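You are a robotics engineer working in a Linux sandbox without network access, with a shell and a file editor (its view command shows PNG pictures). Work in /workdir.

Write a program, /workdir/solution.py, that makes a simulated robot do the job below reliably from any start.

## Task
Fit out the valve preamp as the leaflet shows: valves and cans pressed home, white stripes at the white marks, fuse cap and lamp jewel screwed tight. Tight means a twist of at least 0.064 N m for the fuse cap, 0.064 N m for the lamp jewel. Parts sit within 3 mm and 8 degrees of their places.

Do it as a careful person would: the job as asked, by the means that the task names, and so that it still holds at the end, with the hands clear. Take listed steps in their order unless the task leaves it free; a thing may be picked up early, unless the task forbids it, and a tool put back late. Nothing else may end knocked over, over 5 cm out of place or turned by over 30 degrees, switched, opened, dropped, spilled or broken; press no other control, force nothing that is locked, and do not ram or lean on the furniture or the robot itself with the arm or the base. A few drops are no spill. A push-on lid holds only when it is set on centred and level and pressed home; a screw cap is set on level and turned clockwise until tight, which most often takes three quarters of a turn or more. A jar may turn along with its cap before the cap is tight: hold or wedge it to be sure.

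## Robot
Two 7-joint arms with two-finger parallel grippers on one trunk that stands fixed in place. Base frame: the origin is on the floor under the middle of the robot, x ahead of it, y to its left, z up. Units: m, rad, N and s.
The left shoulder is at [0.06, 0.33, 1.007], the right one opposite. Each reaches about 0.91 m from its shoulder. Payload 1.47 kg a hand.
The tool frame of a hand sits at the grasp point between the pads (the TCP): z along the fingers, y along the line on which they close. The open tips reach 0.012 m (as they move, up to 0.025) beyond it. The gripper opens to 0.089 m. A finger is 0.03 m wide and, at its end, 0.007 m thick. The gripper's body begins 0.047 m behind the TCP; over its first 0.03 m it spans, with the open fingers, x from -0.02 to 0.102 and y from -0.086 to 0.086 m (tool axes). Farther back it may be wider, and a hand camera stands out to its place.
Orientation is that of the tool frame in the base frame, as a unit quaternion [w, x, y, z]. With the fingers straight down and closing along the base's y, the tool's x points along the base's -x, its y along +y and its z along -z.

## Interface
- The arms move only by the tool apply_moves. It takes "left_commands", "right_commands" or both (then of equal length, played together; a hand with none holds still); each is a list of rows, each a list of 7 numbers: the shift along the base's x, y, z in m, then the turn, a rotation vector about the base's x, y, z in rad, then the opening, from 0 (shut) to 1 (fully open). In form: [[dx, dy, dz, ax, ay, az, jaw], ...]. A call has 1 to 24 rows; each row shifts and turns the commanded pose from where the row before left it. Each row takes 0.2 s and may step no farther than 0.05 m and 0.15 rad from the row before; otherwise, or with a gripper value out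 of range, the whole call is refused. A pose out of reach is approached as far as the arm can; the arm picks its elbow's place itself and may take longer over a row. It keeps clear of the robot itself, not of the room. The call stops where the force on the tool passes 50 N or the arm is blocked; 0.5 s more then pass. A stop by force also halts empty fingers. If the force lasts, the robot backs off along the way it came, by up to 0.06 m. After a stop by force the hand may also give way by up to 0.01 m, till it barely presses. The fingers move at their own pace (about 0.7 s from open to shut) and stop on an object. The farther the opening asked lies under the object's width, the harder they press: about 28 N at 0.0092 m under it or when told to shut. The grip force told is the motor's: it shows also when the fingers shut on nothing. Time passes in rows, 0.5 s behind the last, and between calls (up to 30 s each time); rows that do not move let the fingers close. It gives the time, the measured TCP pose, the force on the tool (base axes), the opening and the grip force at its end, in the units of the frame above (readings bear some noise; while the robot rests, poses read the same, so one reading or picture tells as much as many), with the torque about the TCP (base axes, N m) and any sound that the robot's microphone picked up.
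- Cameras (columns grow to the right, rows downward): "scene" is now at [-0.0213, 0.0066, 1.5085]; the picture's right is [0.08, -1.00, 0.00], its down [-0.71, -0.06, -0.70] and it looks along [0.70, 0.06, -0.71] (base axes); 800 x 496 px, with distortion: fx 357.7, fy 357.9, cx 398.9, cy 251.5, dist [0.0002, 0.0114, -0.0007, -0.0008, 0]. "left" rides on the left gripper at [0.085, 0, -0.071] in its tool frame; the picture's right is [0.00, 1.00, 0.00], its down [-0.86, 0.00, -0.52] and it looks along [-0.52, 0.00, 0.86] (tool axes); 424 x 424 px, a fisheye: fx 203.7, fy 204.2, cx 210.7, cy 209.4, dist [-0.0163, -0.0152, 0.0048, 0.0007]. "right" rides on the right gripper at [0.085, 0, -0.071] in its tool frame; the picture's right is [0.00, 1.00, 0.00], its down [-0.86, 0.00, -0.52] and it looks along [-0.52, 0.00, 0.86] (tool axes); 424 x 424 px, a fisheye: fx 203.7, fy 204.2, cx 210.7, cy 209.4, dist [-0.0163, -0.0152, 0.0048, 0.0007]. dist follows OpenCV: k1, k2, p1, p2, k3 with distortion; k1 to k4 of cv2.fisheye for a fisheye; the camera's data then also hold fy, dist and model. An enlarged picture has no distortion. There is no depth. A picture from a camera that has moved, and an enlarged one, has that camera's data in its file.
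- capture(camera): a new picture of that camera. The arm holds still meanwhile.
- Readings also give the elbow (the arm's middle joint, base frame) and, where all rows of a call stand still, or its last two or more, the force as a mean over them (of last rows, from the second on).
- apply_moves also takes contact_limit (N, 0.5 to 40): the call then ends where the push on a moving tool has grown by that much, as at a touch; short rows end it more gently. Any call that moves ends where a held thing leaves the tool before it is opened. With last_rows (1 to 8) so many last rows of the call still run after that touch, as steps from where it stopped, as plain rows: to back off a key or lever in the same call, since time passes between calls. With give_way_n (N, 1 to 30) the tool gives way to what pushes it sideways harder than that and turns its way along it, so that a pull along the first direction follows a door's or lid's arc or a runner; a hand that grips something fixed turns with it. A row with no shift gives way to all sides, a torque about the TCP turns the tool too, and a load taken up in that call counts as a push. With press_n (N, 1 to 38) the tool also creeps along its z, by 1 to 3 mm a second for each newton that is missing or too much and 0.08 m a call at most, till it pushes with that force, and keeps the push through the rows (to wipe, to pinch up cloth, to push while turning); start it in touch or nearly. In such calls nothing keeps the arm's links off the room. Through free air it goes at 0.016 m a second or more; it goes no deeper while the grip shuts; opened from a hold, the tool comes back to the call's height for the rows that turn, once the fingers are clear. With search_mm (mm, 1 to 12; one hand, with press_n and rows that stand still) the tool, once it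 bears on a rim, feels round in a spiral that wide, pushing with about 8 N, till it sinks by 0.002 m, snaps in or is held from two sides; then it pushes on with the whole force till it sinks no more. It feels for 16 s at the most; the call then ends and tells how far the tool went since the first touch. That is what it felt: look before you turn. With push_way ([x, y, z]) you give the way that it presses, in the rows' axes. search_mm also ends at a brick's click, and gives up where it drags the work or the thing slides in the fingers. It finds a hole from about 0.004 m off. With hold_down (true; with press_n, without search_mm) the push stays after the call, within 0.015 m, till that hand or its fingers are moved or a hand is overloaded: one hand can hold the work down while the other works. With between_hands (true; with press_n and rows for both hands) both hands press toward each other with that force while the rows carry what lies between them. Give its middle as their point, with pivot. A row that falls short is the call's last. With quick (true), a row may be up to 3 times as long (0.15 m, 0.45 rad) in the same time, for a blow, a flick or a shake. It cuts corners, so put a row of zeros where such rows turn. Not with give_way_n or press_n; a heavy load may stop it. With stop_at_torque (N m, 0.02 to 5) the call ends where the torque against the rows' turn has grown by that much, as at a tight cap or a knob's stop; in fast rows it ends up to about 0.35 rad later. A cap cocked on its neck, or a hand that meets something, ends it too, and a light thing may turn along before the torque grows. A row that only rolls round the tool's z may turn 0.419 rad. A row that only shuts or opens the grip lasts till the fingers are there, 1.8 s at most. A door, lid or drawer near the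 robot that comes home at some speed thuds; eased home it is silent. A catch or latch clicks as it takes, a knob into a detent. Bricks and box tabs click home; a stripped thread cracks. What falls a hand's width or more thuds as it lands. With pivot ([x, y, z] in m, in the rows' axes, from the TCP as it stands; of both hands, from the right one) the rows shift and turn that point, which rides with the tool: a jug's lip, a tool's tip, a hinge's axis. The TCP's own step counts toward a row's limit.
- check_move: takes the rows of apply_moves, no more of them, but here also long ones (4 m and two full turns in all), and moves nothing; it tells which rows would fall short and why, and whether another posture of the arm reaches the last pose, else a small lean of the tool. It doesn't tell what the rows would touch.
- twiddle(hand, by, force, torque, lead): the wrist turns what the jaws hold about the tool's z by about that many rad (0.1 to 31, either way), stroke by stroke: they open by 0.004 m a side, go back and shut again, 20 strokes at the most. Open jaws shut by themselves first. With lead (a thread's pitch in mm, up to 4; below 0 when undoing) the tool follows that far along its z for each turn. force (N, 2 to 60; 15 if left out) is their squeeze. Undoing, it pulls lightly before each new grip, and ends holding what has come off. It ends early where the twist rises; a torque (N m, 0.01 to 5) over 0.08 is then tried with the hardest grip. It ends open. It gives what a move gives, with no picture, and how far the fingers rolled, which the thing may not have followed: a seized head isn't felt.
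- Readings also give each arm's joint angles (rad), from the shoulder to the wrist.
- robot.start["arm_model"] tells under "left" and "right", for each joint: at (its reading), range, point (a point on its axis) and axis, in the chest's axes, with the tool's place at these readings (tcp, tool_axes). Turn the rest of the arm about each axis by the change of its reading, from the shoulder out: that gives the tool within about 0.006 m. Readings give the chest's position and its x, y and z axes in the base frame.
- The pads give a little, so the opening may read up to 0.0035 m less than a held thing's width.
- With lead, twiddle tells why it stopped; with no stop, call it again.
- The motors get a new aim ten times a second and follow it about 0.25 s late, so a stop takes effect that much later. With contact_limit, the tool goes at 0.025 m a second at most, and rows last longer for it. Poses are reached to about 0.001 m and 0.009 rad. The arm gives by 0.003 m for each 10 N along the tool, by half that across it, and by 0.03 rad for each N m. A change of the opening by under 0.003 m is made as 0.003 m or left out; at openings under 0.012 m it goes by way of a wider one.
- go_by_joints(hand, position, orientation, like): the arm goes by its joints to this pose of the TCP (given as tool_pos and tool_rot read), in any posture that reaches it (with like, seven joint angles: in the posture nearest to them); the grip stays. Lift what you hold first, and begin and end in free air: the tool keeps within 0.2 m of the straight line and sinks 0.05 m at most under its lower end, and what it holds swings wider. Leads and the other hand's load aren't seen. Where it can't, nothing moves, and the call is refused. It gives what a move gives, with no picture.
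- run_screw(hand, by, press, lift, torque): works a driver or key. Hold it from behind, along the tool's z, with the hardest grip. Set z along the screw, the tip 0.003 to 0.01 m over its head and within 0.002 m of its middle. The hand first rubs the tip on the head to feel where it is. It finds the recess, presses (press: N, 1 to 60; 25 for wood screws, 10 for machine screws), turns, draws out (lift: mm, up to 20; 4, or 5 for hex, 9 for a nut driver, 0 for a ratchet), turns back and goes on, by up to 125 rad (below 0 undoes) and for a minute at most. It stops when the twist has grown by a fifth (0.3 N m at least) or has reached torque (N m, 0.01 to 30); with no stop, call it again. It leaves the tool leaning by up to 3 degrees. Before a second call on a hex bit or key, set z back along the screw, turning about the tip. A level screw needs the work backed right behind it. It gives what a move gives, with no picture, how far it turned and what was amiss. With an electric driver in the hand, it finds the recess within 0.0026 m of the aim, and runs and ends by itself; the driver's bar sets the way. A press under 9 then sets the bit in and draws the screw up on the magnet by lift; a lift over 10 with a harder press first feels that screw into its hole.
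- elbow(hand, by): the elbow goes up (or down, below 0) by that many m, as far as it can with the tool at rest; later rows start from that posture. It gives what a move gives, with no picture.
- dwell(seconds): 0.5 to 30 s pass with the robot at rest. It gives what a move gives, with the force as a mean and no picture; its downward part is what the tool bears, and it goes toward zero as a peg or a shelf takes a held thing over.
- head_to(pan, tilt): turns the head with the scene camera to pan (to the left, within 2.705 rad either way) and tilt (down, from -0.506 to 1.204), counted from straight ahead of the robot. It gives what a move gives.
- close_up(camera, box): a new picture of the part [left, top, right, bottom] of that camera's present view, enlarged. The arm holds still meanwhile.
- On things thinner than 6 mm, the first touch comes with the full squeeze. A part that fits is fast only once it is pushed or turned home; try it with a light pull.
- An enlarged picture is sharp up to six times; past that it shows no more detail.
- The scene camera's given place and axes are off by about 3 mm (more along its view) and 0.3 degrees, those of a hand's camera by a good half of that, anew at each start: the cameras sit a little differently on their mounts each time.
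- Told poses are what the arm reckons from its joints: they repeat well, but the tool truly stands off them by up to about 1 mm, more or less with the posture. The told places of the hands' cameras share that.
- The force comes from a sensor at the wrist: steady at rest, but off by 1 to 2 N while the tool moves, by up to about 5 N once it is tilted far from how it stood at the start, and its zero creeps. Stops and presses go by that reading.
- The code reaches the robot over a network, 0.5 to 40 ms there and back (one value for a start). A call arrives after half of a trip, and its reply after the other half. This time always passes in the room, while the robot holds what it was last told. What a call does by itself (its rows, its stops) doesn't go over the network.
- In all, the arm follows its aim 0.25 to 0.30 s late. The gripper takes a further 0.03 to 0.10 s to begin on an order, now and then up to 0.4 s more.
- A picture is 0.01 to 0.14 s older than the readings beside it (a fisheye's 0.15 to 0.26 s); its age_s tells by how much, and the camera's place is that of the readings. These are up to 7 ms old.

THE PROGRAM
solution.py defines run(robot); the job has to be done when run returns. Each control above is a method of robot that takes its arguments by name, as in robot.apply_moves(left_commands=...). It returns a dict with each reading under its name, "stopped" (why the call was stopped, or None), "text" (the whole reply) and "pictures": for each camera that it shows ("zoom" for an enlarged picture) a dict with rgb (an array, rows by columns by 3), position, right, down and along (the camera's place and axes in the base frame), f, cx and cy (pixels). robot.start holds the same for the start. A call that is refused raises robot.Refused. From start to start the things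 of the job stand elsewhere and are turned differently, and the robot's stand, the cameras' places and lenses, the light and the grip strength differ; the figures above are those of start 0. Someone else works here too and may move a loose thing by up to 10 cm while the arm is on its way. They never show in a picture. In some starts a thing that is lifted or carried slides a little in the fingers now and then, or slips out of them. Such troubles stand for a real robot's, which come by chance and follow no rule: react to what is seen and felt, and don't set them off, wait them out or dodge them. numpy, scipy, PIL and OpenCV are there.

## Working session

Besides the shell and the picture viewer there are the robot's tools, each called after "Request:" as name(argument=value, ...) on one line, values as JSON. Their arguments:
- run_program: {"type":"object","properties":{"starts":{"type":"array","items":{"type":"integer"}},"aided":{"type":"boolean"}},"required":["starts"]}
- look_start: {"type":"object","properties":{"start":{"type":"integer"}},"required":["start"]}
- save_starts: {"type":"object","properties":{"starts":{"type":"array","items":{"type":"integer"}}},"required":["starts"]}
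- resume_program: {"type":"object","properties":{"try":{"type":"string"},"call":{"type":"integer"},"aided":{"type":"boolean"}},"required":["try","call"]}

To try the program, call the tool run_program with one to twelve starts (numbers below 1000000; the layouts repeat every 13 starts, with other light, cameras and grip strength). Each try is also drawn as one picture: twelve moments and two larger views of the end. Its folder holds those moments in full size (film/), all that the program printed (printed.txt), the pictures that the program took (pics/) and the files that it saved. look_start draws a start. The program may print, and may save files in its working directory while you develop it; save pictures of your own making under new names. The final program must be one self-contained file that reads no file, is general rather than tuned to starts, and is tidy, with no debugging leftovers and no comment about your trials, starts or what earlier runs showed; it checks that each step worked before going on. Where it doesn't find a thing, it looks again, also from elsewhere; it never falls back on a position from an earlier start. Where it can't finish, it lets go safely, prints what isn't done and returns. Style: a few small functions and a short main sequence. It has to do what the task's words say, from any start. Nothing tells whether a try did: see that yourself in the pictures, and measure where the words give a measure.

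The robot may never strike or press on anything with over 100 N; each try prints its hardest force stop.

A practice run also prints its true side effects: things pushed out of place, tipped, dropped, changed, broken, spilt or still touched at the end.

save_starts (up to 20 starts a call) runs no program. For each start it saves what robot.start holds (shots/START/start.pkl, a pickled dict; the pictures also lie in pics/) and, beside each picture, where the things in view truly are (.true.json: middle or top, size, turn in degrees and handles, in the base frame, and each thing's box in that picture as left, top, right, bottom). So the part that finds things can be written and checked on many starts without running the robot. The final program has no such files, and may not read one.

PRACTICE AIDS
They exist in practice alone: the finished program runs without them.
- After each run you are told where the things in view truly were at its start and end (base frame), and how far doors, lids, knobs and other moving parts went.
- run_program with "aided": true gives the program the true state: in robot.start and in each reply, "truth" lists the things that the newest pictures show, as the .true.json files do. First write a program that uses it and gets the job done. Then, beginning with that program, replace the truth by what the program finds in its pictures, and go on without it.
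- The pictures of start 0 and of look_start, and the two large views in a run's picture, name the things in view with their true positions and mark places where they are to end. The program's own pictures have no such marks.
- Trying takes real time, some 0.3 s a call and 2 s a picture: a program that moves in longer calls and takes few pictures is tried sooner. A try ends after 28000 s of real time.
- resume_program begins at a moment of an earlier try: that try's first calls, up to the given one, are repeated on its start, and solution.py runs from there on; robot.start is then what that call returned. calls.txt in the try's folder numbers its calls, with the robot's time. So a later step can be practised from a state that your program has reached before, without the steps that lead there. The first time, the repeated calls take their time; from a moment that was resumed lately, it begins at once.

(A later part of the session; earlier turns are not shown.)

```bash
cd /workdir; cat dev/mk.sh dev/debug.py dev/inject.py dev/an.py dev/l.sh; ls runs | tail -30
```

```text
#!/bin/bash
cd /workdir; cat src/a_base.py src/b_see.py src/b_find.py src/c_plan.py src/d_job.py > tmp/final.py; cat tmp/final.py dev/debug.py $@ > solution.py; python3 -c "import solution"; date


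# ======== development logging (not part of the final program)
import pickle as _pickle, functools as _ft, traceback as _tb
np.set_printoptions(precision=4, suppress=True, linewidth=200)
_D = {'truth': None, 'stack': [], 'part': None, 'bench': None, 'clock': 0}
_print = print
def _log(*a):
    with open('log.txt', 'a') as f:
        _print('%6.1f' % _D['clock'], *a, file=f)
def print(*a):
    _log('!!', *a); _print(*a)
def _mm(v): return None if v is None else np.round(1000 * np.asarray(v), 1)
_TN = {'rectifier': 'rectifier valve', 'valve V1': 'small valve', 'valve V2': 'small valve', 'valve V3': 'small valve',
       'red can': 'shield can', 'blue can': 'shield can', 'yellow can': 'shield can'}
def _true(name, near):
    T = [t for t in _D['truth'] or [] if t['name'] == _TN.get(name, name)]
    return min(T, key=lambda t: np.linalg.norm(np.array(t['centre'][:2]) - near[:2])) if T else None
def _vs(part, foot):
    t = _true(part.name, foot)
    return '' if t is None else 'TRUE-is %s tilt %s yaw %s' % (_mm(np.r_[t['centre'][:2], t['foot_top_z'][0]] - foot), t['tilt'], t['yaw'])

class _Robot:
    def __init__(self, robot): self._r, self.start, self.Refused, self.n = robot, robot.start, robot.Refused, 0
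    def __getattr__(self, name):
        def call(**k):
            try:
                r = getattr(self._r, name)(**k)
            except self.Refused as e:
                _log('   REFUSED', name, str(e)[:150]); raise
            self.n += 1
            _D['clock'] = r.get('clock', _D['clock'])
            if 'left_elbow' in r and self.n > 6 and r['left_elbow'][1] > _D.get('elbow', 0.345): _D['elbow'] = r['left_elbow'][1] + .003; _log('   ELBOW', '/'.join(_D['stack'][-2:]), r['left_elbow'], r['left_tool_pos'], r['left_joint angles'])
            if r.get('truth'): _D['truth'] = r['truth']
            if name == 'close_up':
                _D['zoom'] = r['pictures']['zoom']
                if k['camera'] == 'scene': _keep(_D['zoom'])
            side = k.get('hand') or ('left' if 'left_commands' in k else 'right')
            if r.get('stopped'): _log('   STOP', '/'.join(_D['stack'][-2:]), r['stopped'][:70], r[side + '_tool_pos'], r[side + '_ft_force'], r[side + '_moment'], r[side + '_width'])
            for line in r['text'].split('\n'):
                if any(w in line for w in ('snap', 'thud', 'crack', 'click', 'clink', 'heard', 'sound')): _log('   SOUND', line[:120])
            if name == 'go_by_joints' and np.abs(np.array(k['like']) - r[side + '_joint angles']).max() > 0.15:
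                _log('   UNLIKE', np.round(k['like'], 2), r[side + '_joint angles'])
            if name == 'apply_moves' and _D['stack'][-1:] and _D['stack'][-1] in ('press', 'relax', 'plug', 'screw', 'is_fast', 'screw_down', 'is_tight', 'regrip'):
                h = _D['hand']
                _log('      ', _D['stack'][-1], 'z %.1f' % (1000 * r[side + '_tool_pos'][2]), np.round(r[side + '_ft_force'], 1), 'Mz', r[side + '_moment'][2], 'w', r[side + '_width'],
                     'az %.0f' % np.degrees(Rotation.from_quat(np.roll(r[side + '_tool_rot'], -1)).as_euler('ZYX')[0]))
            return r
        return call

def _keep(picture, hand=None):
    small = {k: v for k, v in picture.items() if k not in ('edges', 'hsv')}
    small['rgb'] = cv2.imencode('.png', picture['rgb'])[1]
    reply = {'truth': _D['truth']}
    if hand: reply.update(side=hand.side, pos=hand.pos, rot=hand.rot.as_quat(), width=hand.width)
    b = _D['bench']
    with open('shots.pkl', 'ab') as f:
        _pickle.dump(dict(label='/'.join([x for x in _D['stack'] if x != 'photo'][-2:]), picture=small, reply=reply, part=_D['part'] and _D['part'].name, clock=_D['clock'],
                          foot=_D['part'] and _D['part'].foot, amp=b and b.amp, offset=b and b.scene_offset), f)

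def _wrap(name, after=None, before=None, owner=None):
    old = getattr(owner, name) if owner else globals()[name]
    def new(*a, **k):
        if before: before(*a, **k)
        _D['stack'].append(name)
        try:
            r = old(*a, **k)
            if after: after(r, *a, **k)
        finally:
            _D['stack'].pop()
        return r
    setattr(owner, name, new) if owner else globals().__setitem__(name, new)

def _fit_before(bench, part):
    _D['part'], _D['bench'], _D['elbow'] = part, bench, 0.345; _log('==', part.name, 'call', bench.robot.n)
def _grip_after(r, *a):
    _D['hand'] = r[0][0]; _log('  grip', r[0][0].side, np.degrees(r[0][1:]).round(), '' if r[1] is None else ('!! ASIDE', r[1]))
def _held_after(r, hand, part):
    fr = hand.rot * tool_frame(0, part.tilt).inv(); g = hand.pos + hand.rot.apply(part.kind.pad); t = _true(part.name, g)
    _log('  held', None if r is None else np.round([1000 * r[0][0], 1000 * r[0][2], -57.3 * r[1].as_rotvec()[1], -57.3 * r[1].as_rotvec()[0]], 1), 'score %.2f' % _D['score'], 'w', hand.width,
         t and ('TRUE', _mm(fr.inv().apply(t['centre'] - g) - (part.height / 2 - part.kind.hold) * UP), 'tilt', t['tilt'], 'yaw-amp', round(t['yaw'] - np.degrees(_D['bench'].amp[2]))))
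def _stripe_after(r, picture, foot):
    t = _true(_D['part'].name, foot); _log('  stripe', r and round(np.degrees(wrap(r)), 1), t and ('TRUE', round(np.degrees(wrap(np.radians(t['yaw'] - 90))))))
def _survey_after(r, b):
    _log('  survey amp', b.amp, 'holder', b.holder, [(p.name.split()[0], None if p.foot is None else _mm(p.foot[:2]).round().tolist()) for p in b.parts if p.paint and not p.fitted])
_wrap('photo', lambda r, hand, *a: _keep(r, hand))
_wrap('locate', lambda r, *a: _D.update(score=r[1], moved=r[0] - a[2]))
_wrap('fit_part', lambda r, pic, kind, g, reach: 'find_part' in _D['stack'] or 'spot_seat' in _D['stack'] or _log('  ', _D['stack'][-3], 'fit', 'score %.2f' % _D['score'], _mm(_D['moved'][:2]), _vs(_D['part'], g if r is None else r)))
_wrap('camera_mount', lambda r, h: _log('mount', _mm(r), _D['score']))
_wrap('spot_seat', lambda r, *a: _log('  seat score %.2f' % _D['score'], _mm(_D['moved'][:2])))
_wrap('spot_held', _held_after); _wrap('find_stripe', _stripe_after)
_wrap('has_slid', lambda r, *a: r and _log('!! slid'))
_wrap('fit', None, _fit_before); _wrap('plan', _grip_after)
_wrap('sweep', lambda r, *a: _log('  sweep', np.degrees(r).round(), 'tilt', round(np.degrees(a[3]))), owner=Room)
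_wrap('survey', _survey_after, owner=Bench); _wrap('align', lambda r, b: _log('align', _mm(b.scene_offset), _D['score']), owner=Bench)
for _n in ('spot', 'take', 'face_mark', 'turn_in_place', 'bring', 'press', 'relax', 'is_fast', 'plug', 'screw', 'drop_in', 'let_go', 'set_down', 'find_part', 'carry', 'regrip'): _wrap(_n)
_wrap('is_tight', lambda r, *a: _log('  tight', r)); _wrap('screw_down', lambda r, *a: _log('  turns', round(r[0] / 2 / np.pi, 2), r[1]))
_run = run
def run(robot):
    try:
        _run(_Robot(robot))
    except Exception:
        _log(_tb.format_exc()); raise
    _log('END')


# ======== fault injection: the fingers take the part off its planned place, unknown to the program
_rng = np.random.default_rng(int(abs(hash(str(np.random.default_rng().random())))) % 1000)
_pick_up, _seen = pick_up, set()
def pick_up(bench, room, *grip):
    hand, pick, place = _pick_up(bench, room, *grip)
    part = room.part
    if part.name in _seen or part.name not in INJECT: return hand, pick, place
    _seen.add(part.name)
    rot = hand.rot
    hand.go(hand.rows(tcp_at(part, part.foot, rot) - hand.pos, step=0.005))
    a, size = _rng.uniform(-0.3, np.pi + 0.3), _rng.uniform(0.002, 0.006) * (0.6 if part.kind.pad == PAD_CORNER else 1)
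    by = size * (np.cos(a) * heading(hand.azimuth) + np.sin(a) * UP)
    lean = np.radians(_rng.uniform(-7, 7))
    pivot = rot.apply(part.pad).tolist()
    hand.go(hand.jaw_row(part.width + PLAY) + hand.rows(by, lean * heading(hand.azimuth + np.pi / 2)) + hand.rows() + hand.jaw_row(0), pivot=pivot)
    hand.go(hand.rows(0.018 * UP, step=0.011))
    hand.go(hand.rows(turn=-lean * heading(hand.azimuth + np.pi / 2)), pivot=pivot)
    _log('!! INJECT', _mm([-size * np.cos(a), -size * np.sin(a)]), 'lean %.1f' % np.degrees(lean))
    return hand, pick, place
INJECT = [p.name for p in kit() if _rng.random() < (0.6 if p.paint else 0.65)]
import sys,glob,re
for d in sorted(glob.glob(f'/workdir/runs/{sys.argv[1]}*')):
    print('#####',d.split('/')[-1]); part=''; low=[]
    for l in open(d+'/log.txt'):
        l=re.sub(r' +',' ',l.rstrip()).replace('; the commanded pose is now the measured one','').replace('the torque grew by the amount asked','TORQUE').replace('array','')
        if ' == ' in l: part=l.split('== ')[1]; continue
        show=any(k in l for k in('!!','REFUSED','Error','Traceback','File "')) or ('SOUND' in l and 'heard: snap' not in l) or ('STOP' in l and 'TORQUE' not in l)
        if '!! Done' in l: show=False
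        if ' side ' in l: show=True
        m=re.search(r'score ([\d.-]+)',l)
        if m and float(m[1])<.4: low.append(f"{part.split(' call')[0]}:{l.split()[1]}:{m[1]}")
        m=re.search(r'held \[ ?([\d.-]+) ([\d.-]+)',l)
        if m and (abs(float(m[1]))>1.2 or abs(float(m[2]))>1.2) or 'held None' in l: show=True
        m=re.search(r"held .*'TRUE', \(\[ ?([\d.-]+) ?, ([\d.-]+) ?, ([\d.-]+) ?\]\), 'tilt', (\d+), 'yaw-amp', (-?\d+)",l)
        if m and (max(abs(float(m[k])) for k in(1,2,3))>1.6 or int(m[4])>1 or (part[:4] in('rect','outp') and abs(int(m[5]))>2)): show=True
        m=re.search(r'fit fit .*tilt (\d+)',l)
        if m and int(m[1])>2: show=True
        m=re.search(r'seat score [\d.]+ \[ ?([\d.-]+) ([\d.-]+)',l)
        if m and max(abs(float(m[1])),abs(float(m[2])))>4: show=True
        if show: print(f'[{part}]',l[:190])
    if low: print('low:',*low)
#!/bin/bash
# l.sh run [all]
d=$(ls -d /workdir/runs/$1* | tail -1)
if [ -z "$2" ]; then grep -v -E "^ *[0-9.]+ {5,}(press|relax|plug|screw|regrip|is_fast|is_tight)" $d/log.txt; else cat $d/log.txt; fi | sed "s/; the commanded pose is now the measured one//; s/ (right hand)//; s/ (left hand)//; s/the torque grew by the amount asked/TORQUE/; s/  */ /g" | cut -c1-170
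024_start27
024_start28
024_start29
025_start35
025_start36
025_start37
025_start38
025_start39
025_start40
025_start41
025_start42
026_start10
026_start11
026_start2
026_start4
026_start5
026_start7
027_start43
027_start44
027_start45
027_start46
027_start47
027_start48
027_start49
027_start50
027_start51
027_start52
028_start52
029_start50
030_start50
```

Request:
run_program(starts=[50,52,43,45,48,53,54,55], aided=true)

```text
start 50: the program crashed; ended at 98 s after 81 calls; force stops 0; side effects: va rectifier is still touched; picture: runs/031_start50/film.png
truly, at the start (base frame, m): valve preamp middle [0.816, -0.01, 0.797], turned -106.0 degrees; output valve middle [0.721, 0.342, 0.799], turned -40.0 degrees; rectifier valve middle [0.716, 0.27, 0.789], turned -145.0 degrees; small valve middle [0.65, 0.275, 0.782], turned -95.0 degrees; small valve middle [0.655, 0.347, 0.782], turned -95.0 degrees; small valve middle [0.596, 0.352, 0.782], turned -95.0 degrees; shield can middle [0.539, -0.059, 0.772], turned -89.0 degrees; shield can middle [0.711, -0.218, 0.772], turned -92.0 degrees; shield can middle [0.646, -0.046, 0.772], turned -77.0 degrees; fuse cap middle [0.661, -0.14, 0.753], turned -106.0 degrees; lamp jewel middle [0.565, -0.192, 0.752], turned -92.0 degrees; door lever middle [0.339, 0.522, 1.021], turned to -0.0 degrees (shut 0.0, open 40.0); tall block middle [0.57, -0.282, 0.78], turned -94.0 degrees; valve holder middle [0.657, 0.311, 0.75], turned -95.0 degrees
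truly, at the end (base frame, m): valve preamp middle [0.816, -0.01, 0.797], turned -106.0 degrees; fuse middle [0.59, 0.28, 0.761], turned -94.0 degrees; output valve middle [0.721, 0.342, 0.799], turned -39.0 degrees; rectifier valve middle [0.798, 0.026, 0.914], turned -103.0 degrees; small valve middle [0.65, 0.276, 0.782], turned -94.0 degrees; small valve middle [0.655, 0.347, 0.782], turned -94.0 degrees; small valve middle [0.596, 0.352, 0.782], turned -94.0 degrees; shield can middle [0.539, -0.059, 0.772], turned -89.0 degrees; shield can middle [0.711, -0.218, 0.772], turned -92.0 degrees; shield can middle [0.646, -0.046, 0.772], turned -77.0 degrees; fuse cap middle [0.661, -0.14, 0.753], turned -106.0 degrees; lamp jewel middle [0.565, -0.192, 0.752], turned -92.0 degrees; preamp leaflet middle [1.067, -0.014, 0.873], turned -87.0 degrees; extra tall block middle [0.727, -0.278, 0.792], turned -94.0 degrees; valve holder middle [0.657, 0.311, 0.75], turned -94.0 degrees; tall block middle [0.643, -0.282, 0.78], turned -87.0 degrees
truly, parts that move: door lever turns from 0 (shut) to 40 (open) degrees: -0 at the start, -0 to -0 on the way, -0 at the end; door turns from 0 (shut) to 100 (open) degrees: 0 at the start, 0 to 0 on the way, 0 at the end
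Traceback (most recent call last):
  File "solution.py", line 1164, in run
    _run(_Robot(robot))
    ~~~~^^^^^^^^^^^^^^^
  File "solution.py", line 1061, in run
    done = insist(bench, Bench.align) and all(insist(bench, fit, part) for part in bench.parts)
                                          ~~~^^^^^^^^^^^^^^^^^^^^^^^^^^^^^^^^^^^^^^^^^^^^^^^^^^
  File "solution.py", line 1061, in <genexpr>
    done = insist(bench, Bench.align) and all(insist(bench, fit, part) for part in bench.parts)
                                              ~~~~~~^^^^^^^^^^^^^^^^^^
  File "solution.py", line 1048, in insist
    step(bench, *arguments)
    ~~~~^^^^^^^^^^^^^^^^^^^
  File "solution.py", line 1130, in new
    r = old(*a, **k)
  File "solution.py", line 1025, in fit
    install(bench, hand, room, place, nudge)
    ~~~~~~~^^^^^^^^^^^^^^^^^^^^^^^^^^^^^^^^^
  File "solution.py", line 988, in install
    bring(bench, hand, room, azimuth, nudge)
    ~~~~~^^^^^^^^^^^^^^^^^^^^^^^^^^^^^^^^^^^
  File "solution.py", line 1130, in new
    r = old(*a, **k)
  File "solution.py", line 853, in bring
    if not holds(hand, part) or has_slid(hand, part) and part.threaded:
                                ~~~~~~~~^^^^^^^^^^^^
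  File "solution.py", line 1130, in new
    r = old(*a, **k)
  File "solution.py", line 833, in has_slid
    seen = spot_held(hand, part)
  File "solution.py", line 1130, in new
    r = old(*a, **k)
  File "solution.py", line 586, in spot_held
    return fit_held(reframed(picture, frame.as_matrix().T, grip), part.kind)
  File "solution.py", line 604, in fit_held
    (ahead, up, lean), score = locate(
                               ~~~~~~^
  File "solution.py", line 1131, in new
    if after: after(r, *a, **k)
              ~~~~~^^^^^^^^^^^^
TypeError: <lambda>() got an unexpected keyword argument 'doubt'

start 52: the program crashed; ended at 103 s after 80 calls; force stops 0; side effects: va rectifier is still touched; picture: runs/031_start52/film.png
truly, at the start (base frame, m): valve preamp middle [0.772, 0.011, 0.797], turned -93.0 degrees; output valve middle [0.744, 0.297, 0.799], turned -62.0 degrees; rectifier valve middle [0.712, 0.233, 0.789], turned -167.0 degrees; small valve middle [0.653, 0.263, 0.782], turned -117.0 degrees; small valve middle [0.685, 0.327, 0.782], turned -117.0 degrees; small valve middle [0.632, 0.354, 0.782], turned -117.0 degrees; shield can middle [0.641, -0.139, 0.772], turned -56.0 degrees; shield can middle [0.754, -0.201, 0.772], turned -79.0 degrees; shield can middle [0.636, 0.002, 0.772], turned -104.0 degrees; fuse cap middle [0.644, -0.083, 0.753], turned -116.0 degrees; lamp jewel middle [0.591, -0.06, 0.752], turned -52.0 degrees; door lever middle [0.339, 0.522, 1.021], turned to -0.0 degrees (shut 0.0, open 40.0); tall block middle [0.57, -0.282, 0.78], turned -94.0 degrees; door middle [0.05, 0.522, 0.999], turned to 0.0 degrees (shut 0.0, open 100.0); tall block middle [0.643, -0.282, 0.78], turned -87.0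 degrees; valve holder middle [0.673, 0.293, 0.75], turned -117.0 degrees
truly, at the end (base frame, m): valve preamp middle [0.772, 0.011, 0.797], turned -93.0 degrees; fuse middle [0.599, 0.291, 0.761], turned -117.0 degrees; output valve middle [0.744, 0.297, 0.799], turned -62.0 degrees; rectifier valve middle [0.772, 0.049, 0.913], turned -93.0 degrees; small valve middle [0.652, 0.263, 0.782], turned -117.0 degrees; small valve middle [0.685, 0.327, 0.782], turned -117.0 degrees; small valve middle [0.632, 0.355, 0.782], turned -117.0 degrees; shield can middle [0.641, -0.139, 0.772], turned -56.0 degrees; shield can middle [0.754, -0.201, 0.772], turned -79.0 degrees; shield can middle [0.636, 0.002, 0.772], turned -104.0 degrees; fuse cap middle [0.644, -0.083, 0.753], turned -116.0 degrees; lamp jewel middle [0.591, -0.06, 0.752], turned -52.0 degrees; preamp leaflet middle [0.999, 0.143, 0.873], turned -94.0 degrees; valve holder middle [0.672, 0.293, 0.75], turned -117.0 degrees; extra tall block middle [0.727, -0.278, 0.792], turned -94.0 degrees; tall block middle [0.643, -0.282, 0.78], turned -87.0 degrees
truly, parts that move: door lever turns from 0 (shut) to 40 (open) degrees: -0 at the start, -0 to -0 on the way, -0 at the end; door turns from 0 (shut) to 100 (open) degrees: 0 at the start, 0 to 0 on the way, 0 at the end
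Traceback (most recent call last):
  File "solution.py", line 1164, in run
    _run(_Robot(robot))
    ~~~~^^^^^^^^^^^^^^^
  File "solution.py", line 1061, in run
    done = insist(bench, Bench.align) and all(insist(bench, fit, part) for part in bench.parts)
                                          ~~~^^^^^^^^^^^^^^^^^^^^^^^^^^^^^^^^^^^^^^^^^^^^^^^^^^
  File "solution.py", line 1061, in <genexpr>
    done = insist(bench, Bench.align) and all(insist(bench, fit, part) for part in bench.parts)
                                              ~~~~~~^^^^^^^^^^^^^^^^^^
  File "solution.py", line 1048, in insist
    step(bench, *arguments)
    ~~~~^^^^^^^^^^^^^^^^^^^
  File "solution.py", line 1130, in new
    r = old(*a, **k)
  File "solution.py", line 1025, in fit
    install(bench, hand, room, place, nudge)
    ~~~~~~~^^^^^^^^^^^^^^^^^^^^^^^^^^^^^^^^^
  File "solution.py", line 988, in install
    bring(bench, hand, room, azimuth, nudge)
    ~~~~~^^^^^^^^^^^^^^^^^^^^^^^^^^^^^^^^^^^
  File "solution.py", line 1130, in new
    r = old(*a, **k)
  File "solution.py", line 853, in bring
    if not holds(hand, part) or has_slid(hand, part) and part.threaded:
                                ~~~~~~~~^^^^^^^^^^^^
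  File "solution.py", line 1130, in new
    r = old(*a, **k)
  File "solution.py", line 833, in has_slid
    seen = spot_held(hand, part)
  File "solution.py", line 1130, in new
    r = old(*a, **k)
  File "solution.py", line 586, in spot_held
    return fit_held(reframed(picture, frame.as_matrix().T, grip), part.kind)
  File "solution.py", line 604, in fit_held
    (ahead, up, lean), score = locate(
                               ~~~~~~^
  File "solution.py", line 1131, in new
    if after: after(r, *a, **k)
              ~~~~~^^^^^^^^^^^^
TypeError: <lambda>() got an unexpected keyword argument 'doubt'

start 43: the program crashed; ended at 105 s after 79 calls; force stops 0; side effects: va rectifier is still touched; picture: runs/031_start43/film.png
truly, at the start (base frame, m): valve preamp middle [0.797, -0.038, 0.797], turned -100.0 degrees; output valve middle [0.708, 0.28, 0.799], turned -65.0 degrees; rectifier valve middle [0.672, 0.218, 0.789], turned -170.0 degrees; small valve middle [0.615, 0.251, 0.782], turned -120.0 degrees; small valve middle [0.651, 0.313, 0.782], turned -120.0 degrees; small valve middle [0.599, 0.344, 0.782], turned -120.0 degrees; shield can middle [0.554, -0.051, 0.772], turned -116.0 degrees; shield can middle [0.629, -0.162, 0.772], turned -70.0 degrees; shield can middle [0.583, 0.024, 0.772], turned -121.0 degrees; fuse cap middle [0.618, -0.075, 0.753], turned -79.0 degrees; lamp jewel middle [0.524, -0.19, 0.752], turned -85.0 degrees; door lever middle [0.339, 0.522, 1.021], turned to -0.0 degrees (shut 0.0, open 40.0); valve holder middle [0.636, 0.28, 0.75], turned -120.0 degrees; tall block middle [0.57, -0.282, 0.78], turned -93.0 degrees
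truly, at the end (base frame, m): valve preamp middle [0.797, -0.038, 0.797], turned -100.0 degrees; fuse middle [0.563, 0.281, 0.761], turned -121.0 degrees; output valve middle [0.708, 0.279, 0.799], turned -66.0 degrees; rectifier valve middle [0.785, 0.003, 0.915], turned -100.0 degrees; small valve middle [0.614, 0.251, 0.782], turned -121.0 degrees; small valve middle [0.651, 0.313, 0.782], turned -121.0 degrees; small valve middle [0.599, 0.343, 0.782], turned -121.0 degrees; shield can middle [0.554, -0.051, 0.772], turned -116.0 degrees; shield can middle [0.629, -0.162, 0.772], turned -70.0 degrees; shield can middle [0.583, 0.024, 0.772], turned -121.0 degrees; fuse cap middle [0.618, -0.075, 0.753], turned -79.0 degrees; lamp jewel middle [0.524, -0.19, 0.752], turned -85.0 degrees; preamp leaflet middle [1.034, 0.033, 0.873], turned -88.0 degrees; extra tall block middle [0.727, -0.278, 0.792], turned -94.0 degrees; tall block middle [0.643, -0.282, 0.78], turned -87.0 degrees; valve holder middle [0.636, 0.28, 0.75], turned -121.0 degrees
truly, parts that move: door lever turns from 0 (shut) to 40 (open) degrees: -0 at the start, -0 to -0 on the way, -0 at the end; door turns from 0 (shut) to 100 (open) degrees: 0 at the start, 0 to 0 on the way, 0 at the end
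Traceback (most recent call last):
  File "solution.py", line 1164, in run
    _run(_Robot(robot))
    ~~~~^^^^^^^^^^^^^^^
  File "solution.py", line 1061, in run
    done = insist(bench, Bench.align) and all(insist(bench, fit, part) for part in bench.parts)
                                          ~~~^^^^^^^^^^^^^^^^^^^^^^^^^^^^^^^^^^^^^^^^^^^^^^^^^^
  File "solution.py", line 1061, in <genexpr>
    done = insist(bench, Bench.align) and all(insist(bench, fit, part) for part in bench.parts)
                                              ~~~~~~^^^^^^^^^^^^^^^^^^
  File "solution.py", line 1048, in insist
    step(bench, *arguments)
    ~~~~^^^^^^^^^^^^^^^^^^^
  File "solution.py", line 1130, in new
    r = old(*a, **k)
  File "solution.py", line 1025, in fit
    install(bench, hand, room, place, nudge)
    ~~~~~~~^^^^^^^^^^^^^^^^^^^^^^^^^^^^^^^^^
  File "solution.py", line 988, in install
    bring(bench, hand, room, azimuth, nudge)
    ~~~~~^^^^^^^^^^^^^^^^^^^^^^^^^^^^^^^^^^^
  File "solution.py", line 1130, in new
    r = old(*a, **k)
  File "solution.py", line 853, in bring
    if not holds(hand, part) or has_slid(hand, part) and part.threaded:
                                ~~~~~~~~^^^^^^^^^^^^
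  File "solution.py", line 1130, in new
    r = old(*a, **k)
  File "solution.py", line 833, in has_slid
    seen = spot_held(hand, part)
  File "solution.py", line 1130, in new
    r = old(*a, **k)
  File "solution.py", line 586, in spot_held
    return fit_held(reframed(picture, frame.as_matrix().T, grip), part.kind)
  File "solution.py", line 604, in fit_held
    (ahead, up, lean), score = locate(
                               ~~~~~~^
  File "solution.py", line 1131, in new
    if after: after(r, *a, **k)
              ~~~~~^^^^^^^^^^^^
TypeError: <lambda>() got an unexpected keyword argument 'doubt'

start 45: the program crashed; ended at 80 s after 65 calls; force stops 0; side effects: va rectifier is still touched; picture: runs/031_start45/film.png
truly, at the start (base frame, m): valve preamp middle [0.816, -0.027, 0.797], turned -82.0 degrees; output valve middle [0.729, 0.313, 0.799], turned -22.0 degrees; rectifier valve middle [0.745, 0.243, 0.789], turned -127.0 degrees; small valve middle [0.681, 0.228, 0.782], turned -77.0 degrees; small valve middle [0.665, 0.298, 0.782], turned -77.0 degrees; small valve middle [0.606, 0.284, 0.782], turned -77.0 degrees; shield can middle [0.654, -0.148, 0.772], turned -83.0 degrees; shield can middle [0.665, -0.23, 0.772], turned -89.0 degrees; shield can middle [0.653, -0.045, 0.772], turned -67.0 degrees; fuse cap middle [0.558, -0.032, 0.753], turned -90.0 degrees; lamp jewel middle [0.57, -0.212, 0.752], turned -92.0 degrees; door lever middle [0.339, 0.522, 1.021], turned to -0.0 degrees (shut 0.0, open 40.0); tall block middle [0.57, -0.282, 0.78], turned -94.0 degrees; tall block middle [0.643, -0.282, 0.78], turned -87.0 degrees; extra tall block middle [0.727, -0.278, 0.792], turned -94.0 degrees; short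 block middle [0.563, -0.356, 0.755], turned -86.0 degrees
truly, at the end (base frame, m): valve preamp middle [0.816, -0.027, 0.797], turned -82.0 degrees; fuse middle [0.623, 0.214, 0.761], turned -77.0 degrees; output valve middle [0.729, 0.313, 0.799], turned -22.0 degrees; rectifier valve middle [0.798, 0.027, 0.915], turned -81.0 degrees; small valve middle [0.682, 0.228, 0.782], turned -77.0 degrees; small valve middle [0.665, 0.298, 0.782], turned -77.0 degrees; small valve middle [0.607, 0.284, 0.782], turned -77.0 degrees; shield can middle [0.654, -0.148, 0.772], turned -83.0 degrees; shield can middle [0.665, -0.23, 0.772], turned -89.0 degrees; shield can middle [0.653, -0.045, 0.772], turned -67.0 degrees; fuse cap middle [0.558, -0.032, 0.753], turned -90.0 degrees; lamp jewel middle [0.57, -0.212, 0.752], turned -92.0 degrees; preamp leaflet middle [1.057, 0.092, 0.873], turned -84.0 degrees; valve holder middle [0.677, 0.264, 0.75], turned -77.0 degrees; extra tall block middle [0.727, -0.278, 0.792], turned -94.0 degrees; tall block middle [0.643, -0.282, 0.78], turned -87.0 degrees
truly, parts that move: door lever turns from 0 (shut) to 40 (open) degrees: -0 at the start, -0 to -0 on the way, -0 at the end; door turns from 0 (shut) to 100 (open) degrees: 0 at the start, 0 to 0 on the way, 0 at the end
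Traceback (most recent call last):
  File "solution.py", line 1164, in run
    _run(_Robot(robot))
    ~~~~^^^^^^^^^^^^^^^
  File "solution.py", line 1061, in run
    done = insist(bench, Bench.align) and all(insist(bench, fit, part) for part in bench.parts)
                                          ~~~^^^^^^^^^^^^^^^^^^^^^^^^^^^^^^^^^^^^^^^^^^^^^^^^^^
  File "solution.py", line 1061, in <genexpr>
    done = insist(bench, Bench.align) and all(insist(bench, fit, part) for part in bench.parts)
                                              ~~~~~~^^^^^^^^^^^^^^^^^^
  File "solution.py", line 1048, in insist
    step(bench, *arguments)
    ~~~~^^^^^^^^^^^^^^^^^^^
  File "solution.py", line 1130, in new
    r = old(*a, **k)
  File "solution.py", line 1025, in fit
    install(bench, hand, room, place, nudge)
    ~~~~~~~^^^^^^^^^^^^^^^^^^^^^^^^^^^^^^^^^
  File "solution.py", line 988, in install
    bring(bench, hand, room, azimuth, nudge)
    ~~~~~^^^^^^^^^^^^^^^^^^^^^^^^^^^^^^^^^^^
  File "solution.py", line 1130, in new
    r = old(*a, **k)
  File "solution.py", line 853, in bring
    if not holds(hand, part) or has_slid(hand, part) and part.threaded:
                                ~~~~~~~~^^^^^^^^^^^^
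  File "solution.py", line 1130, in new
    r = old(*a, **k)
  File "solution.py", line 833, in has_slid
    seen = spot_held(hand, part)
  File "solution.py", line 1130, in new
    r = old(*a, **k)
  File "solution.py", line 586, in spot_held
    return fit_held(reframed(picture, frame.as_matrix().T, grip), part.kind)
  File "solution.py", line 604, in fit_held
    (ahead, up, lean), score = locate(
                               ~~~~~~^
  File "solution.py", line 1131, in new
    if after: after(r, *a, **k)
              ~~~~~^^^^^^^^^^^^
TypeError: <lambda>() got an unexpected keyword argument 'doubt'

start 48: the program crashed; ended at 108 s after 83 calls; force stops 0; side effects: va rectifier is still touched; picture: runs/031_start48/film.png
truly, at the start (base frame, m): valve preamp middle [0.805, -0.004, 0.797], turned -86.0 degrees; output valve middle [0.736, 0.326, 0.799], turned -59.0 degrees; rectifier valve middle [0.708, 0.26, 0.789], turned -164.0 degrees; small valve middle [0.647, 0.287, 0.782], turned -114.0 degrees; small valve middle [0.676, 0.353, 0.782], turned -114.0 degrees; small valve middle [0.621, 0.377, 0.782], turned -114.0 degrees; shield can middle [0.639, -0.133, 0.772], turned -79.0 degrees; shield can middle [0.654, -0.214, 0.772], turned -78.0 degrees; shield can middle [0.635, 0.04, 0.772], turned -106.0 degrees; fuse cap middle [0.56, -0.11, 0.753], turned -69.0 degrees; lamp jewel middle [0.558, -0.175, 0.752], turned -74.0 degrees; door lever middle [0.339, 0.522, 1.021], turned to -0.0 degrees (shut 0.0, open 40.0); tall block middle [0.57, -0.282, 0.78], turned -94.0 degrees; tall block middle [0.643, -0.282, 0.78], turned -87.0 degrees; valve holder middle [0.665, 0.318, 0.75], turned -114.0 degrees; short block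 middle [0.563, -0.356, 0.755], turned -86.0 degrees
truly, at the end (base frame, m): valve preamp middle [0.805, -0.004, 0.797], turned -86.0 degrees; fuse middle [0.592, 0.311, 0.761], turned -114.0 degrees; output valve middle [0.737, 0.326, 0.799], turned -59.0 degrees; rectifier valve middle [0.793, 0.04, 0.915], turned -87.0 degrees; small valve middle [0.647, 0.287, 0.782], turned -114.0 degrees; small valve middle [0.676, 0.353, 0.782], turned -114.0 degrees; small valve middle [0.621, 0.377, 0.782], turned -114.0 degrees; shield can middle [0.639, -0.133, 0.772], turned -79.0 degrees; shield can middle [0.654, -0.214, 0.772], turned -78.0 degrees; shield can middle [0.635, 0.04, 0.772], turned -106.0 degrees; fuse cap middle [0.56, -0.11, 0.753], turned -69.0 degrees; lamp jewel middle [0.558, -0.175, 0.752], turned -74.0 degrees; preamp leaflet middle [1.032, 0.045, 0.873], turned -86.0 degrees; extra tall block middle [0.727, -0.278, 0.792], turned -94.0 degrees; valve holder middle [0.665, 0.318, 0.75], turned -114.0 degrees; tall block middle [0.643, -0.282, 0.78], turned -87.0 degrees
truly, parts that move: door lever turns from 0 (shut) to 40 (open) degrees: -0 at the start, -0 to -0 on the way, -0 at the end; door turns from 0 (shut) to 100 (open) degrees: 0 at the start, 0 to 0 on the way, 0 at the end
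Traceback (most recent call last):
  File "solution.py", line 1164, in run
    _run(_Robot(robot))
    ~~~~^^^^^^^^^^^^^^^
  File "solution.py", line 1061, in run
    done = insist(bench, Bench.align) and all(insist(bench, fit, part) for part in bench.parts)
                                          ~~~^^^^^^^^^^^^^^^^^^^^^^^^^^^^^^^^^^^^^^^^^^^^^^^^^^
  File "solution.py", line 1061, in <genexpr>
    done = insist(bench, Bench.align) and all(insist(bench, fit, part) for part in bench.parts)
                                              ~~~~~~^^^^^^^^^^^^^^^^^^
  File "solution.py", line 1048, in insist
    step(bench, *arguments)
    ~~~~^^^^^^^^^^^^^^^^^^^
  File "solution.py", line 1130, in new
    r = old(*a, **k)
  File "solution.py", line 1025, in fit
    install(bench, hand, room, place, nudge)
    ~~~~~~~^^^^^^^^^^^^^^^^^^^^^^^^^^^^^^^^^
  File "solution.py", line 988, in install
    bring(bench, hand, room, azimuth, nudge)
    ~~~~~^^^^^^^^^^^^^^^^^^^^^^^^^^^^^^^^^^^
  File "solution.py", line 1130, in new
    r = old(*a, **k)
  File "solution.py", line 853, in bring
    if not holds(hand, part) or has_slid(hand, part) and part.threaded:
                                ~~~~~~~~^^^^^^^^^^^^
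  File "solution.py", line 1130, in new
    r = old(*a, **k)
  File "solution.py", line 833, in has_slid
    seen = spot_held(hand, part)
  File "solution.py", line 1130, in new
    r = old(*a, **k)
  File "solution.py", line 586, in spot_held
    return fit_held(reframed(picture, frame.as_matrix().T, grip), part.kind)
  File "solution.py", line 604, in fit_held
    (ahead, up, lean), score = locate(
                               ~~~~~~^
  File "solution.py", line 1131, in new
    if after: after(r, *a, **k)
              ~~~~~^^^^^^^^^^^^
TypeError: <lambda>() got an unexpected keyword argument 'doubt'

start 53: the program crashed; ended at 105 s after 80 calls; force stops 0; side effects: va rectifier is still touched; picture: runs/031_start53/film.png
truly, at the start (base frame, m): valve preamp middle [0.811, 0.031, 0.797], turned -91.0 degrees; output valve middle [0.728, 0.343, 0.799], turned -52.0 degrees; rectifier valve middle [0.707, 0.274, 0.789], turned -157.0 degrees; small valve middle [0.644, 0.293, 0.782], turned -107.0 degrees; small valve middle [0.664, 0.362, 0.782], turned -107.0 degrees; small valve middle [0.607, 0.379, 0.782], turned -107.0 degrees; shield can middle [0.693, -0.159, 0.772], turned -103.0 degrees; shield can middle [0.623, -0.22, 0.772], turned -111.0 degrees; shield can middle [0.648, -0.093, 0.772], turned -101.0 degrees; fuse cap middle [0.693, -0.229, 0.753], turned -115.0 degrees; lamp jewel middle [0.551, -0.168, 0.752], turned -108.0 degrees; door lever middle [0.339, 0.522, 1.021], turned to -0.0 degrees (shut 0.0, open 40.0); tall block middle [0.57, -0.282, 0.78], turned -94.0 degrees; tall block middle [0.643, -0.282, 0.78], turned -87.0 degrees; valve holder middle [0.658, 0.326, 0.75], turned -107.0 degrees; short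 block middle [0.563, -0.356, 0.755], turned -86.0 degrees
truly, at the end (base frame, m): valve preamp middle [0.811, 0.031, 0.797], turned -91.0 degrees; fuse middle [0.587, 0.31, 0.761], turned -106.0 degrees; output valve middle [0.728, 0.343, 0.799], turned -51.0 degrees; rectifier valve middle [0.799, 0.071, 0.914], turned -91.0 degrees; small valve middle [0.644, 0.293, 0.782], turned -106.0 degrees; small valve middle [0.665, 0.362, 0.782], turned -106.0 degrees; small valve middle [0.607, 0.379, 0.782], turned -106.0 degrees; shield can middle [0.693, -0.159, 0.772], turned -103.0 degrees; shield can middle [0.623, -0.22, 0.772], turned -111.0 degrees; shield can middle [0.648, -0.093, 0.772], turned -101.0 degrees; fuse cap middle [0.693, -0.229, 0.753], turned -115.0 degrees; lamp jewel middle [0.551, -0.168, 0.752], turned -108.0 degrees; preamp leaflet middle [1.029, -0.008, 0.873], turned -94.0 degrees; valve holder middle [0.658, 0.326, 0.75], turned -106.0 degrees; extra tall block middle [0.727, -0.278, 0.792], turned -94.0 degrees; tall block middle [0.57, -0.282, 0.78], turned -94.0 degrees
truly, parts that move: door lever turns from 0 (shut) to 40 (open) degrees: -0 at the start, -0 to -0 on the way, -0 at the end; door turns from 0 (shut) to 100 (open) degrees: 0 at the start, 0 to 0 on the way, 0 at the end
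Traceback (most recent call last):
  File "solution.py", line 1164, in run
    _run(_Robot(robot))
    ~~~~^^^^^^^^^^^^^^^
  File "solution.py", line 1061, in run
    done = insist(bench, Bench.align) and all(insist(bench, fit, part) for part in bench.parts)
                                          ~~~^^^^^^^^^^^^^^^^^^^^^^^^^^^^^^^^^^^^^^^^^^^^^^^^^^
  File "solution.py", line 1061, in <genexpr>
    done = insist(bench, Bench.align) and all(insist(bench, fit, part) for part in bench.parts)
                                              ~~~~~~^^^^^^^^^^^^^^^^^^
  File "solution.py", line 1048, in insist
    step(bench, *arguments)
    ~~~~^^^^^^^^^^^^^^^^^^^
  File "solution.py", line 1130, in new
    r = old(*a, **k)
  File "solution.py", line 1025, in fit
    install(bench, hand, room, place, nudge)
    ~~~~~~~^^^^^^^^^^^^^^^^^^^^^^^^^^^^^^^^^
  File "solution.py", line 988, in install
    bring(bench, hand, room, azimuth, nudge)
    ~~~~~^^^^^^^^^^^^^^^^^^^^^^^^^^^^^^^^^^^
  File "solution.py", line 1130, in new
    r = old(*a, **k)
  File "solution.py", line 853, in bring
    if not holds(hand, part) or has_slid(hand, part) and part.threaded:
                                ~~~~~~~~^^^^^^^^^^^^
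  File "solution.py", line 1130, in new
    r = old(*a, **k)
  File "solution.py", line 833, in has_slid
    seen = spot_held(hand, part)
  File "solution.py", line 1130, in new
    r = old(*a, **k)
  File "solution.py", line 586, in spot_held
    return fit_held(reframed(picture, frame.as_matrix().T, grip), part.kind)
  File "solution.py", line 604, in fit_held
    (ahead, up, lean), score = locate(
                               ~~~~~~^
  File "solution.py", line 1131, in new
    if after: after(r, *a, **k)
              ~~~~~^^^^^^^^^^^^
TypeError: <lambda>() got an unexpected keyword argument 'doubt'

start 54: the program crashed; ended at 112 s after 84 calls; force stops 0; side effects: va rectifier is still touched; picture: runs/031_start54/film.png
truly, at the start (base frame, m): valve preamp middle [0.809, 0.005, 0.797], turned -100.0 degrees; output valve middle [0.72, 0.312, 0.799], turned -55.0 degrees; rectifier valve middle [0.695, 0.245, 0.789], turned -160.0 degrees; small valve middle [0.633, 0.268, 0.782], turned -110.0 degrees; small valve middle [0.658, 0.335, 0.782], turned -110.0 degrees; small valve middle [0.602, 0.356, 0.782], turned -110.0 degrees; shield can middle [0.755, -0.194, 0.772], turned -66.0 degrees; shield can middle [0.651, -0.143, 0.772], turned -80.0 degrees; shield can middle [0.589, -0.072, 0.772], turned -85.0 degrees; fuse cap middle [0.656, 0.021, 0.753], turned -80.0 degrees; lamp jewel middle [0.583, -0.221, 0.752], turned -108.0 degrees; door lever middle [0.339, 0.522, 1.021], turned to -0.0 degrees (shut 0.0, open 40.0); tall block middle [0.57, -0.282, 0.78], turned -93.0 degrees; tall block middle [0.643, -0.282, 0.78], turned -87.0 degrees; short block middle [0.563, -0.356, 0.755], turned -86.0 degrees; extra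 tall block middle [0.727, -0.278, 0.792], turned -94.0 degrees
truly, at the end (base frame, m): valve preamp middle [0.809, 0.005, 0.797], turned -100.0 degrees; fuse middle [0.577, 0.288, 0.761], turned -110.0 degrees; output valve middle [0.72, 0.312, 0.799], turned -55.0 degrees; rectifier valve middle [0.795, 0.043, 0.908], turned -100.0 degrees; small valve middle [0.634, 0.267, 0.782], turned -110.0 degrees; small valve middle [0.659, 0.335, 0.782], turned -110.0 degrees; small valve middle [0.602, 0.356, 0.782], turned -110.0 degrees; shield can middle [0.755, -0.194, 0.772], turned -66.0 degrees; shield can middle [0.651, -0.143, 0.772], turned -80.0 degrees; shield can middle [0.589, -0.072, 0.772], turned -85.0 degrees; fuse cap middle [0.656, 0.021, 0.753], turned -80.0 degrees; lamp jewel middle [0.583, -0.221, 0.752], turned -108.0 degrees; preamp leaflet middle [1.059, -0.06, 0.873], turned -88.0 degrees; valve holder middle [0.65, 0.3, 0.75], turned -110.0 degrees; extra tall block middle [0.727, -0.278, 0.792], turned -94.0 degrees; tall block middle [0.643, -0.282, 0.78], turned -87.0 degrees
truly, parts that move: door lever turns from 0 (shut) to 40 (open) degrees: -0 at the start, -0 to -0 on the way, -0 at the end; door turns from 0 (shut) to 100 (open) degrees: 0 at the start, 0 to 0 on the way, 0 at the end
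Traceback (most recent call last):
  File "solution.py", line 1164, in run
    _run(_Robot(robot))
    ~~~~^^^^^^^^^^^^^^^
  File "solution.py", line 1061, in run
    done = insist(bench, Bench.align) and all(insist(bench, fit, part) for part in bench.parts)
                                          ~~~^^^^^^^^^^^^^^^^^^^^^^^^^^^^^^^^^^^^^^^^^^^^^^^^^^
  File "solution.py", line 1061, in <genexpr>
    done = insist(bench, Bench.align) and all(insist(bench, fit, part) for part in bench.parts)
                                              ~~~~~~^^^^^^^^^^^^^^^^^^
  File "solution.py", line 1048, in insist
    step(bench, *arguments)
    ~~~~^^^^^^^^^^^^^^^^^^^
  File "solution.py", line 1130, in new
    r = old(*a, **k)
  File "solution.py", line 1025, in fit
    install(bench, hand, room, place, nudge)
    ~~~~~~~^^^^^^^^^^^^^^^^^^^^^^^^^^^^^^^^^
  File "solution.py", line 988, in install
    bring(bench, hand, room, azimuth, nudge)
    ~~~~~^^^^^^^^^^^^^^^^^^^^^^^^^^^^^^^^^^^
  File "solution.py", line 1130, in new
    r = old(*a, **k)
  File "solution.py", line 853, in bring
    if not holds(hand, part) or has_slid(hand, part) and part.threaded:
                                ~~~~~~~~^^^^^^^^^^^^
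  File "solution.py", line 1130, in new
    r = old(*a, **k)
  File "solution.py", line 833, in has_slid
    seen = spot_held(hand, part)
  File "solution.py", line 1130, in new
    r = old(*a, **k)
  File "solution.py", line 586, in spot_held
    return fit_held(reframed(picture, frame.as_matrix().T, grip), part.kind)
  File "solution.py", line 604, in fit_held
    (ahead, up, lean), score = locate(
                               ~~~~~~^
  File "solution.py", line 1131, in new
    if after: after(r, *a, **k)
              ~~~~~^^^^^^^^^^^^
TypeError: <lambda>() got an unexpected keyword argument 'doubt'

start 55: the program crashed; ended at 100 s after 83 calls; force stops 0; side effects: va rectifier is still touched; picture: runs/031_start55/film.png
truly, at the start (base frame, m): valve preamp middle [0.782, -0.044, 0.797], turned -91.0 degrees; output valve middle [0.717, 0.312, 0.799], turned 0.0 degrees; rectifier valve middle [0.758, 0.254, 0.789], turned -105.0 degrees; small valve middle [0.705, 0.215, 0.782], turned -55.0 degrees; small valve middle [0.663, 0.274, 0.782], turned -55.0 degrees; small valve middle [0.614, 0.239, 0.782], turned -55.0 degrees; shield can middle [0.661, -0.159, 0.772], turned -92.0 degrees; shield can middle [0.631, -0.226, 0.772], turned -109.0 degrees; shield can middle [0.626, 0.007, 0.772], turned -89.0 degrees; fuse cap middle [0.661, -0.078, 0.753], turned -56.0 degrees; lamp jewel middle [0.583, -0.162, 0.752], turned -85.0 degrees; tall block middle [0.57, -0.282, 0.78], turned -94.0 degrees; door lever middle [0.339, 0.522, 1.021], turned to -0.0 degrees (shut 0.0, open 40.0); tall block middle [0.643, -0.282, 0.78], turned -87.0 degrees; short block middle [0.563, -0.356, 0.755], turned -86.0 degrees; extra tall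 block middle [0.727, -0.278, 0.792], turned -94.0 degrees
truly, at the end (base frame, m): valve preamp middle [0.782, -0.044, 0.797], turned -91.0 degrees; fuse middle [0.658, 0.181, 0.761], turned -54.0 degrees; output valve middle [0.718, 0.314, 0.799], turned 1.0 degrees; rectifier valve middle [0.773, 0.001, 0.914], turned -90.0 degrees; small valve middle [0.707, 0.217, 0.782], turned -54.0 degrees; small valve middle [0.665, 0.275, 0.782], turned -54.0 degrees; small valve middle [0.616, 0.239, 0.782], turned -54.0 degrees; shield can middle [0.661, -0.159, 0.772], turned -92.0 degrees; shield can middle [0.631, -0.226, 0.772], turned -109.0 degrees; shield can middle [0.626, 0.007, 0.772], turned -89.0 degrees; fuse cap middle [0.661, -0.078, 0.753], turned -56.0 degrees; lamp jewel middle [0.583, -0.162, 0.752], turned -85.0 degrees; preamp leaflet middle [1.024, 0.011, 0.873], turned -90.0 degrees; extra tall block middle [0.727, -0.278, 0.792], turned -94.0 degrees; valve holder middle [0.689, 0.248, 0.75], turned -54.0 degrees; tall block middle [0.643, -0.282, 0.78], turned -87.0 degrees
truly, parts that move: door lever turns from 0 (shut) to 40 (open) degrees: -0 at the start, -0 to -0 on the way, -0 at the end; door turns from 0 (shut) to 100 (open) degrees: 0 at the start, 0 to 0 on the way, 0 at the end
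Traceback (most recent call last):
  File "solution.py", line 1164, in run
    _run(_Robot(robot))
    ~~~~^^^^^^^^^^^^^^^
  File "solution.py", line 1061, in run
    done = insist(bench, Bench.align) and all(insist(bench, fit, part) for part in bench.parts)
                                          ~~~^^^^^^^^^^^^^^^^^^^^^^^^^^^^^^^^^^^^^^^^^^^^^^^^^^
  File "solution.py", line 1061, in <genexpr>
    done = insist(bench, Bench.align) and all(insist(bench, fit, part) for part in bench.parts)
                                              ~~~~~~^^^^^^^^^^^^^^^^^^
  File "solution.py", line 1048, in insist
    step(bench, *arguments)
    ~~~~^^^^^^^^^^^^^^^^^^^
  File "solution.py", line 1130, in new
    r = old(*a, **k)
  File "solution.py", line 1025, in fit
    install(bench, hand, room, place, nudge)
    ~~~~~~~^^^^^^^^^^^^^^^^^^^^^^^^^^^^^^^^^
  File "solution.py", line 988, in install
    bring(bench, hand, room, azimuth, nudge)
    ~~~~~^^^^^^^^^^^^^^^^^^^^^^^^^^^^^^^^^^^
  File "solution.py", line 1130, in new
    r = old(*a, **k)
  File "solution.py", line 853, in bring
    if not holds(hand, part) or has_slid(hand, part) and part.threaded:
                                ~~~~~~~~^^^^^^^^^^^^
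  File "solution.py", line 1130, in new
    r = old(*a, **k)
  File "solution.py", line 833, in has_slid
    seen = spot_held(hand, part)
  File "solution.py", line 1130, in new
    r = old(*a, **k)
  File "solution.py", line 586, in spot_held
    return fit_held(reframed(picture, frame.as_matrix().T, grip), part.kind)
  File "solution.py", line 604, in fit_held
    (ahead, up, lean), score = locate(
                               ~~~~~~^
  File "solution.py", line 1131, in new
    if after: after(r, *a, **k)
              ~~~~~^^^^^^^^^^^^
TypeError: <lambda>() got an unexpected keyword argument 'doubt'
```

```bash
cd /workdir; sed -i "s/_wrap('locate', lambda r, \*a: /_wrap('locate', lambda r, *a, **k: /" dev/debug.py; grep -n "_wrap('locate'" dev/debug.py; bash dev/mk.sh
```

```text
87:_wrap('locate', lambda r, *a, **k: _D.update(score=r[1], moved=r[0] - a[2]))
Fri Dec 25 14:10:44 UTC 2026
```

Request:
run_program(starts=[50], aided=true)

```text
start 50: the program ran to its end; ended at 962 s after 640 calls; force stops 0; side effects: none; picture: runs/032_start50/film.png
truly, at the start (base frame, m): valve preamp middle [0.816, -0.01, 0.797], turned -106.0 degrees; output valve middle [0.721, 0.342, 0.799], turned -40.0 degrees; rectifier valve middle [0.716, 0.27, 0.789], turned -145.0 degrees; small valve middle [0.65, 0.275, 0.782], turned -95.0 degrees; small valve middle [0.655, 0.347, 0.782], turned -95.0 degrees; small valve middle [0.596, 0.352, 0.782], turned -95.0 degrees; shield can middle [0.539, -0.059, 0.772], turned -89.0 degrees; shield can middle [0.711, -0.218, 0.772], turned -92.0 degrees; shield can middle [0.646, -0.046, 0.772], turned -77.0 degrees; fuse cap middle [0.661, -0.14, 0.753], turned -106.0 degrees; lamp jewel middle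 [0.565, -0.192, 0.752], turned -92.0 degrees; door lever middle [0.339, 0.522, 1.021], turned to -0.0 degrees (shut 0.0, open 40.0); tall block middle [0.57, -0.282, 0.78], turned -94.0 degrees; valve holder middle [0.657, 0.311, 0.75], turned -95.0 degrees
truly, at the end (base frame, m): valve preamp middle [0.815, -0.01, 0.797], turned -106.0 degrees; output valve middle [0.882, 0.075, 0.851], turned -106.0 degrees; rectifier valve middle [0.861, 0.0, 0.84], turned -106.0 degrees; small valve middle [0.784, 0.005, 0.827], turned -114.0 degrees; small valve middle [0.816, 0.115, 0.827], turned -128.0 degrees; small valve middle [0.8, 0.06, 0.827], turned -133.0 degrees; shield can middle [0.816, 0.115, 0.828], turned -72.0 degrees; shield can middle [0.8, 0.06, 0.828], turned -3.0 degrees; shield can middle [0.784, 0.006, 0.828], turned -54.0 degrees; fuse cap middle [0.751, -0.111, 0.82], turned -151.0 degrees; lamp jewel middle [0.767, -0.053, 0.812], turned -110.0 degrees; door lever middle [0.339, 0.522, 1.021], turned to -0.0 degrees (shut 0.0, open 40.0); door middle [0.05, 0.522, 0.999], turned to 0.0 degrees (shut 0.0, open 100.0); tall block middle [0.57, -0.282, 0.78], turned -94.0 degrees; short block middle [0.563, -0.356, 0.755], turned -86.0 degrees; short block middle [0.563, -0.428, 0.755], turned -91.0 degrees
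truly, parts that move: door lever turns from 0 (shut) to 40 (open) degrees: -0 at the start, -0 to -0 on the way, -0 at the end; door turns from 0 (shut) to 100 (open) degrees: 0 at the start, 0 to 0 on the way, 0 at the end
Done.
```

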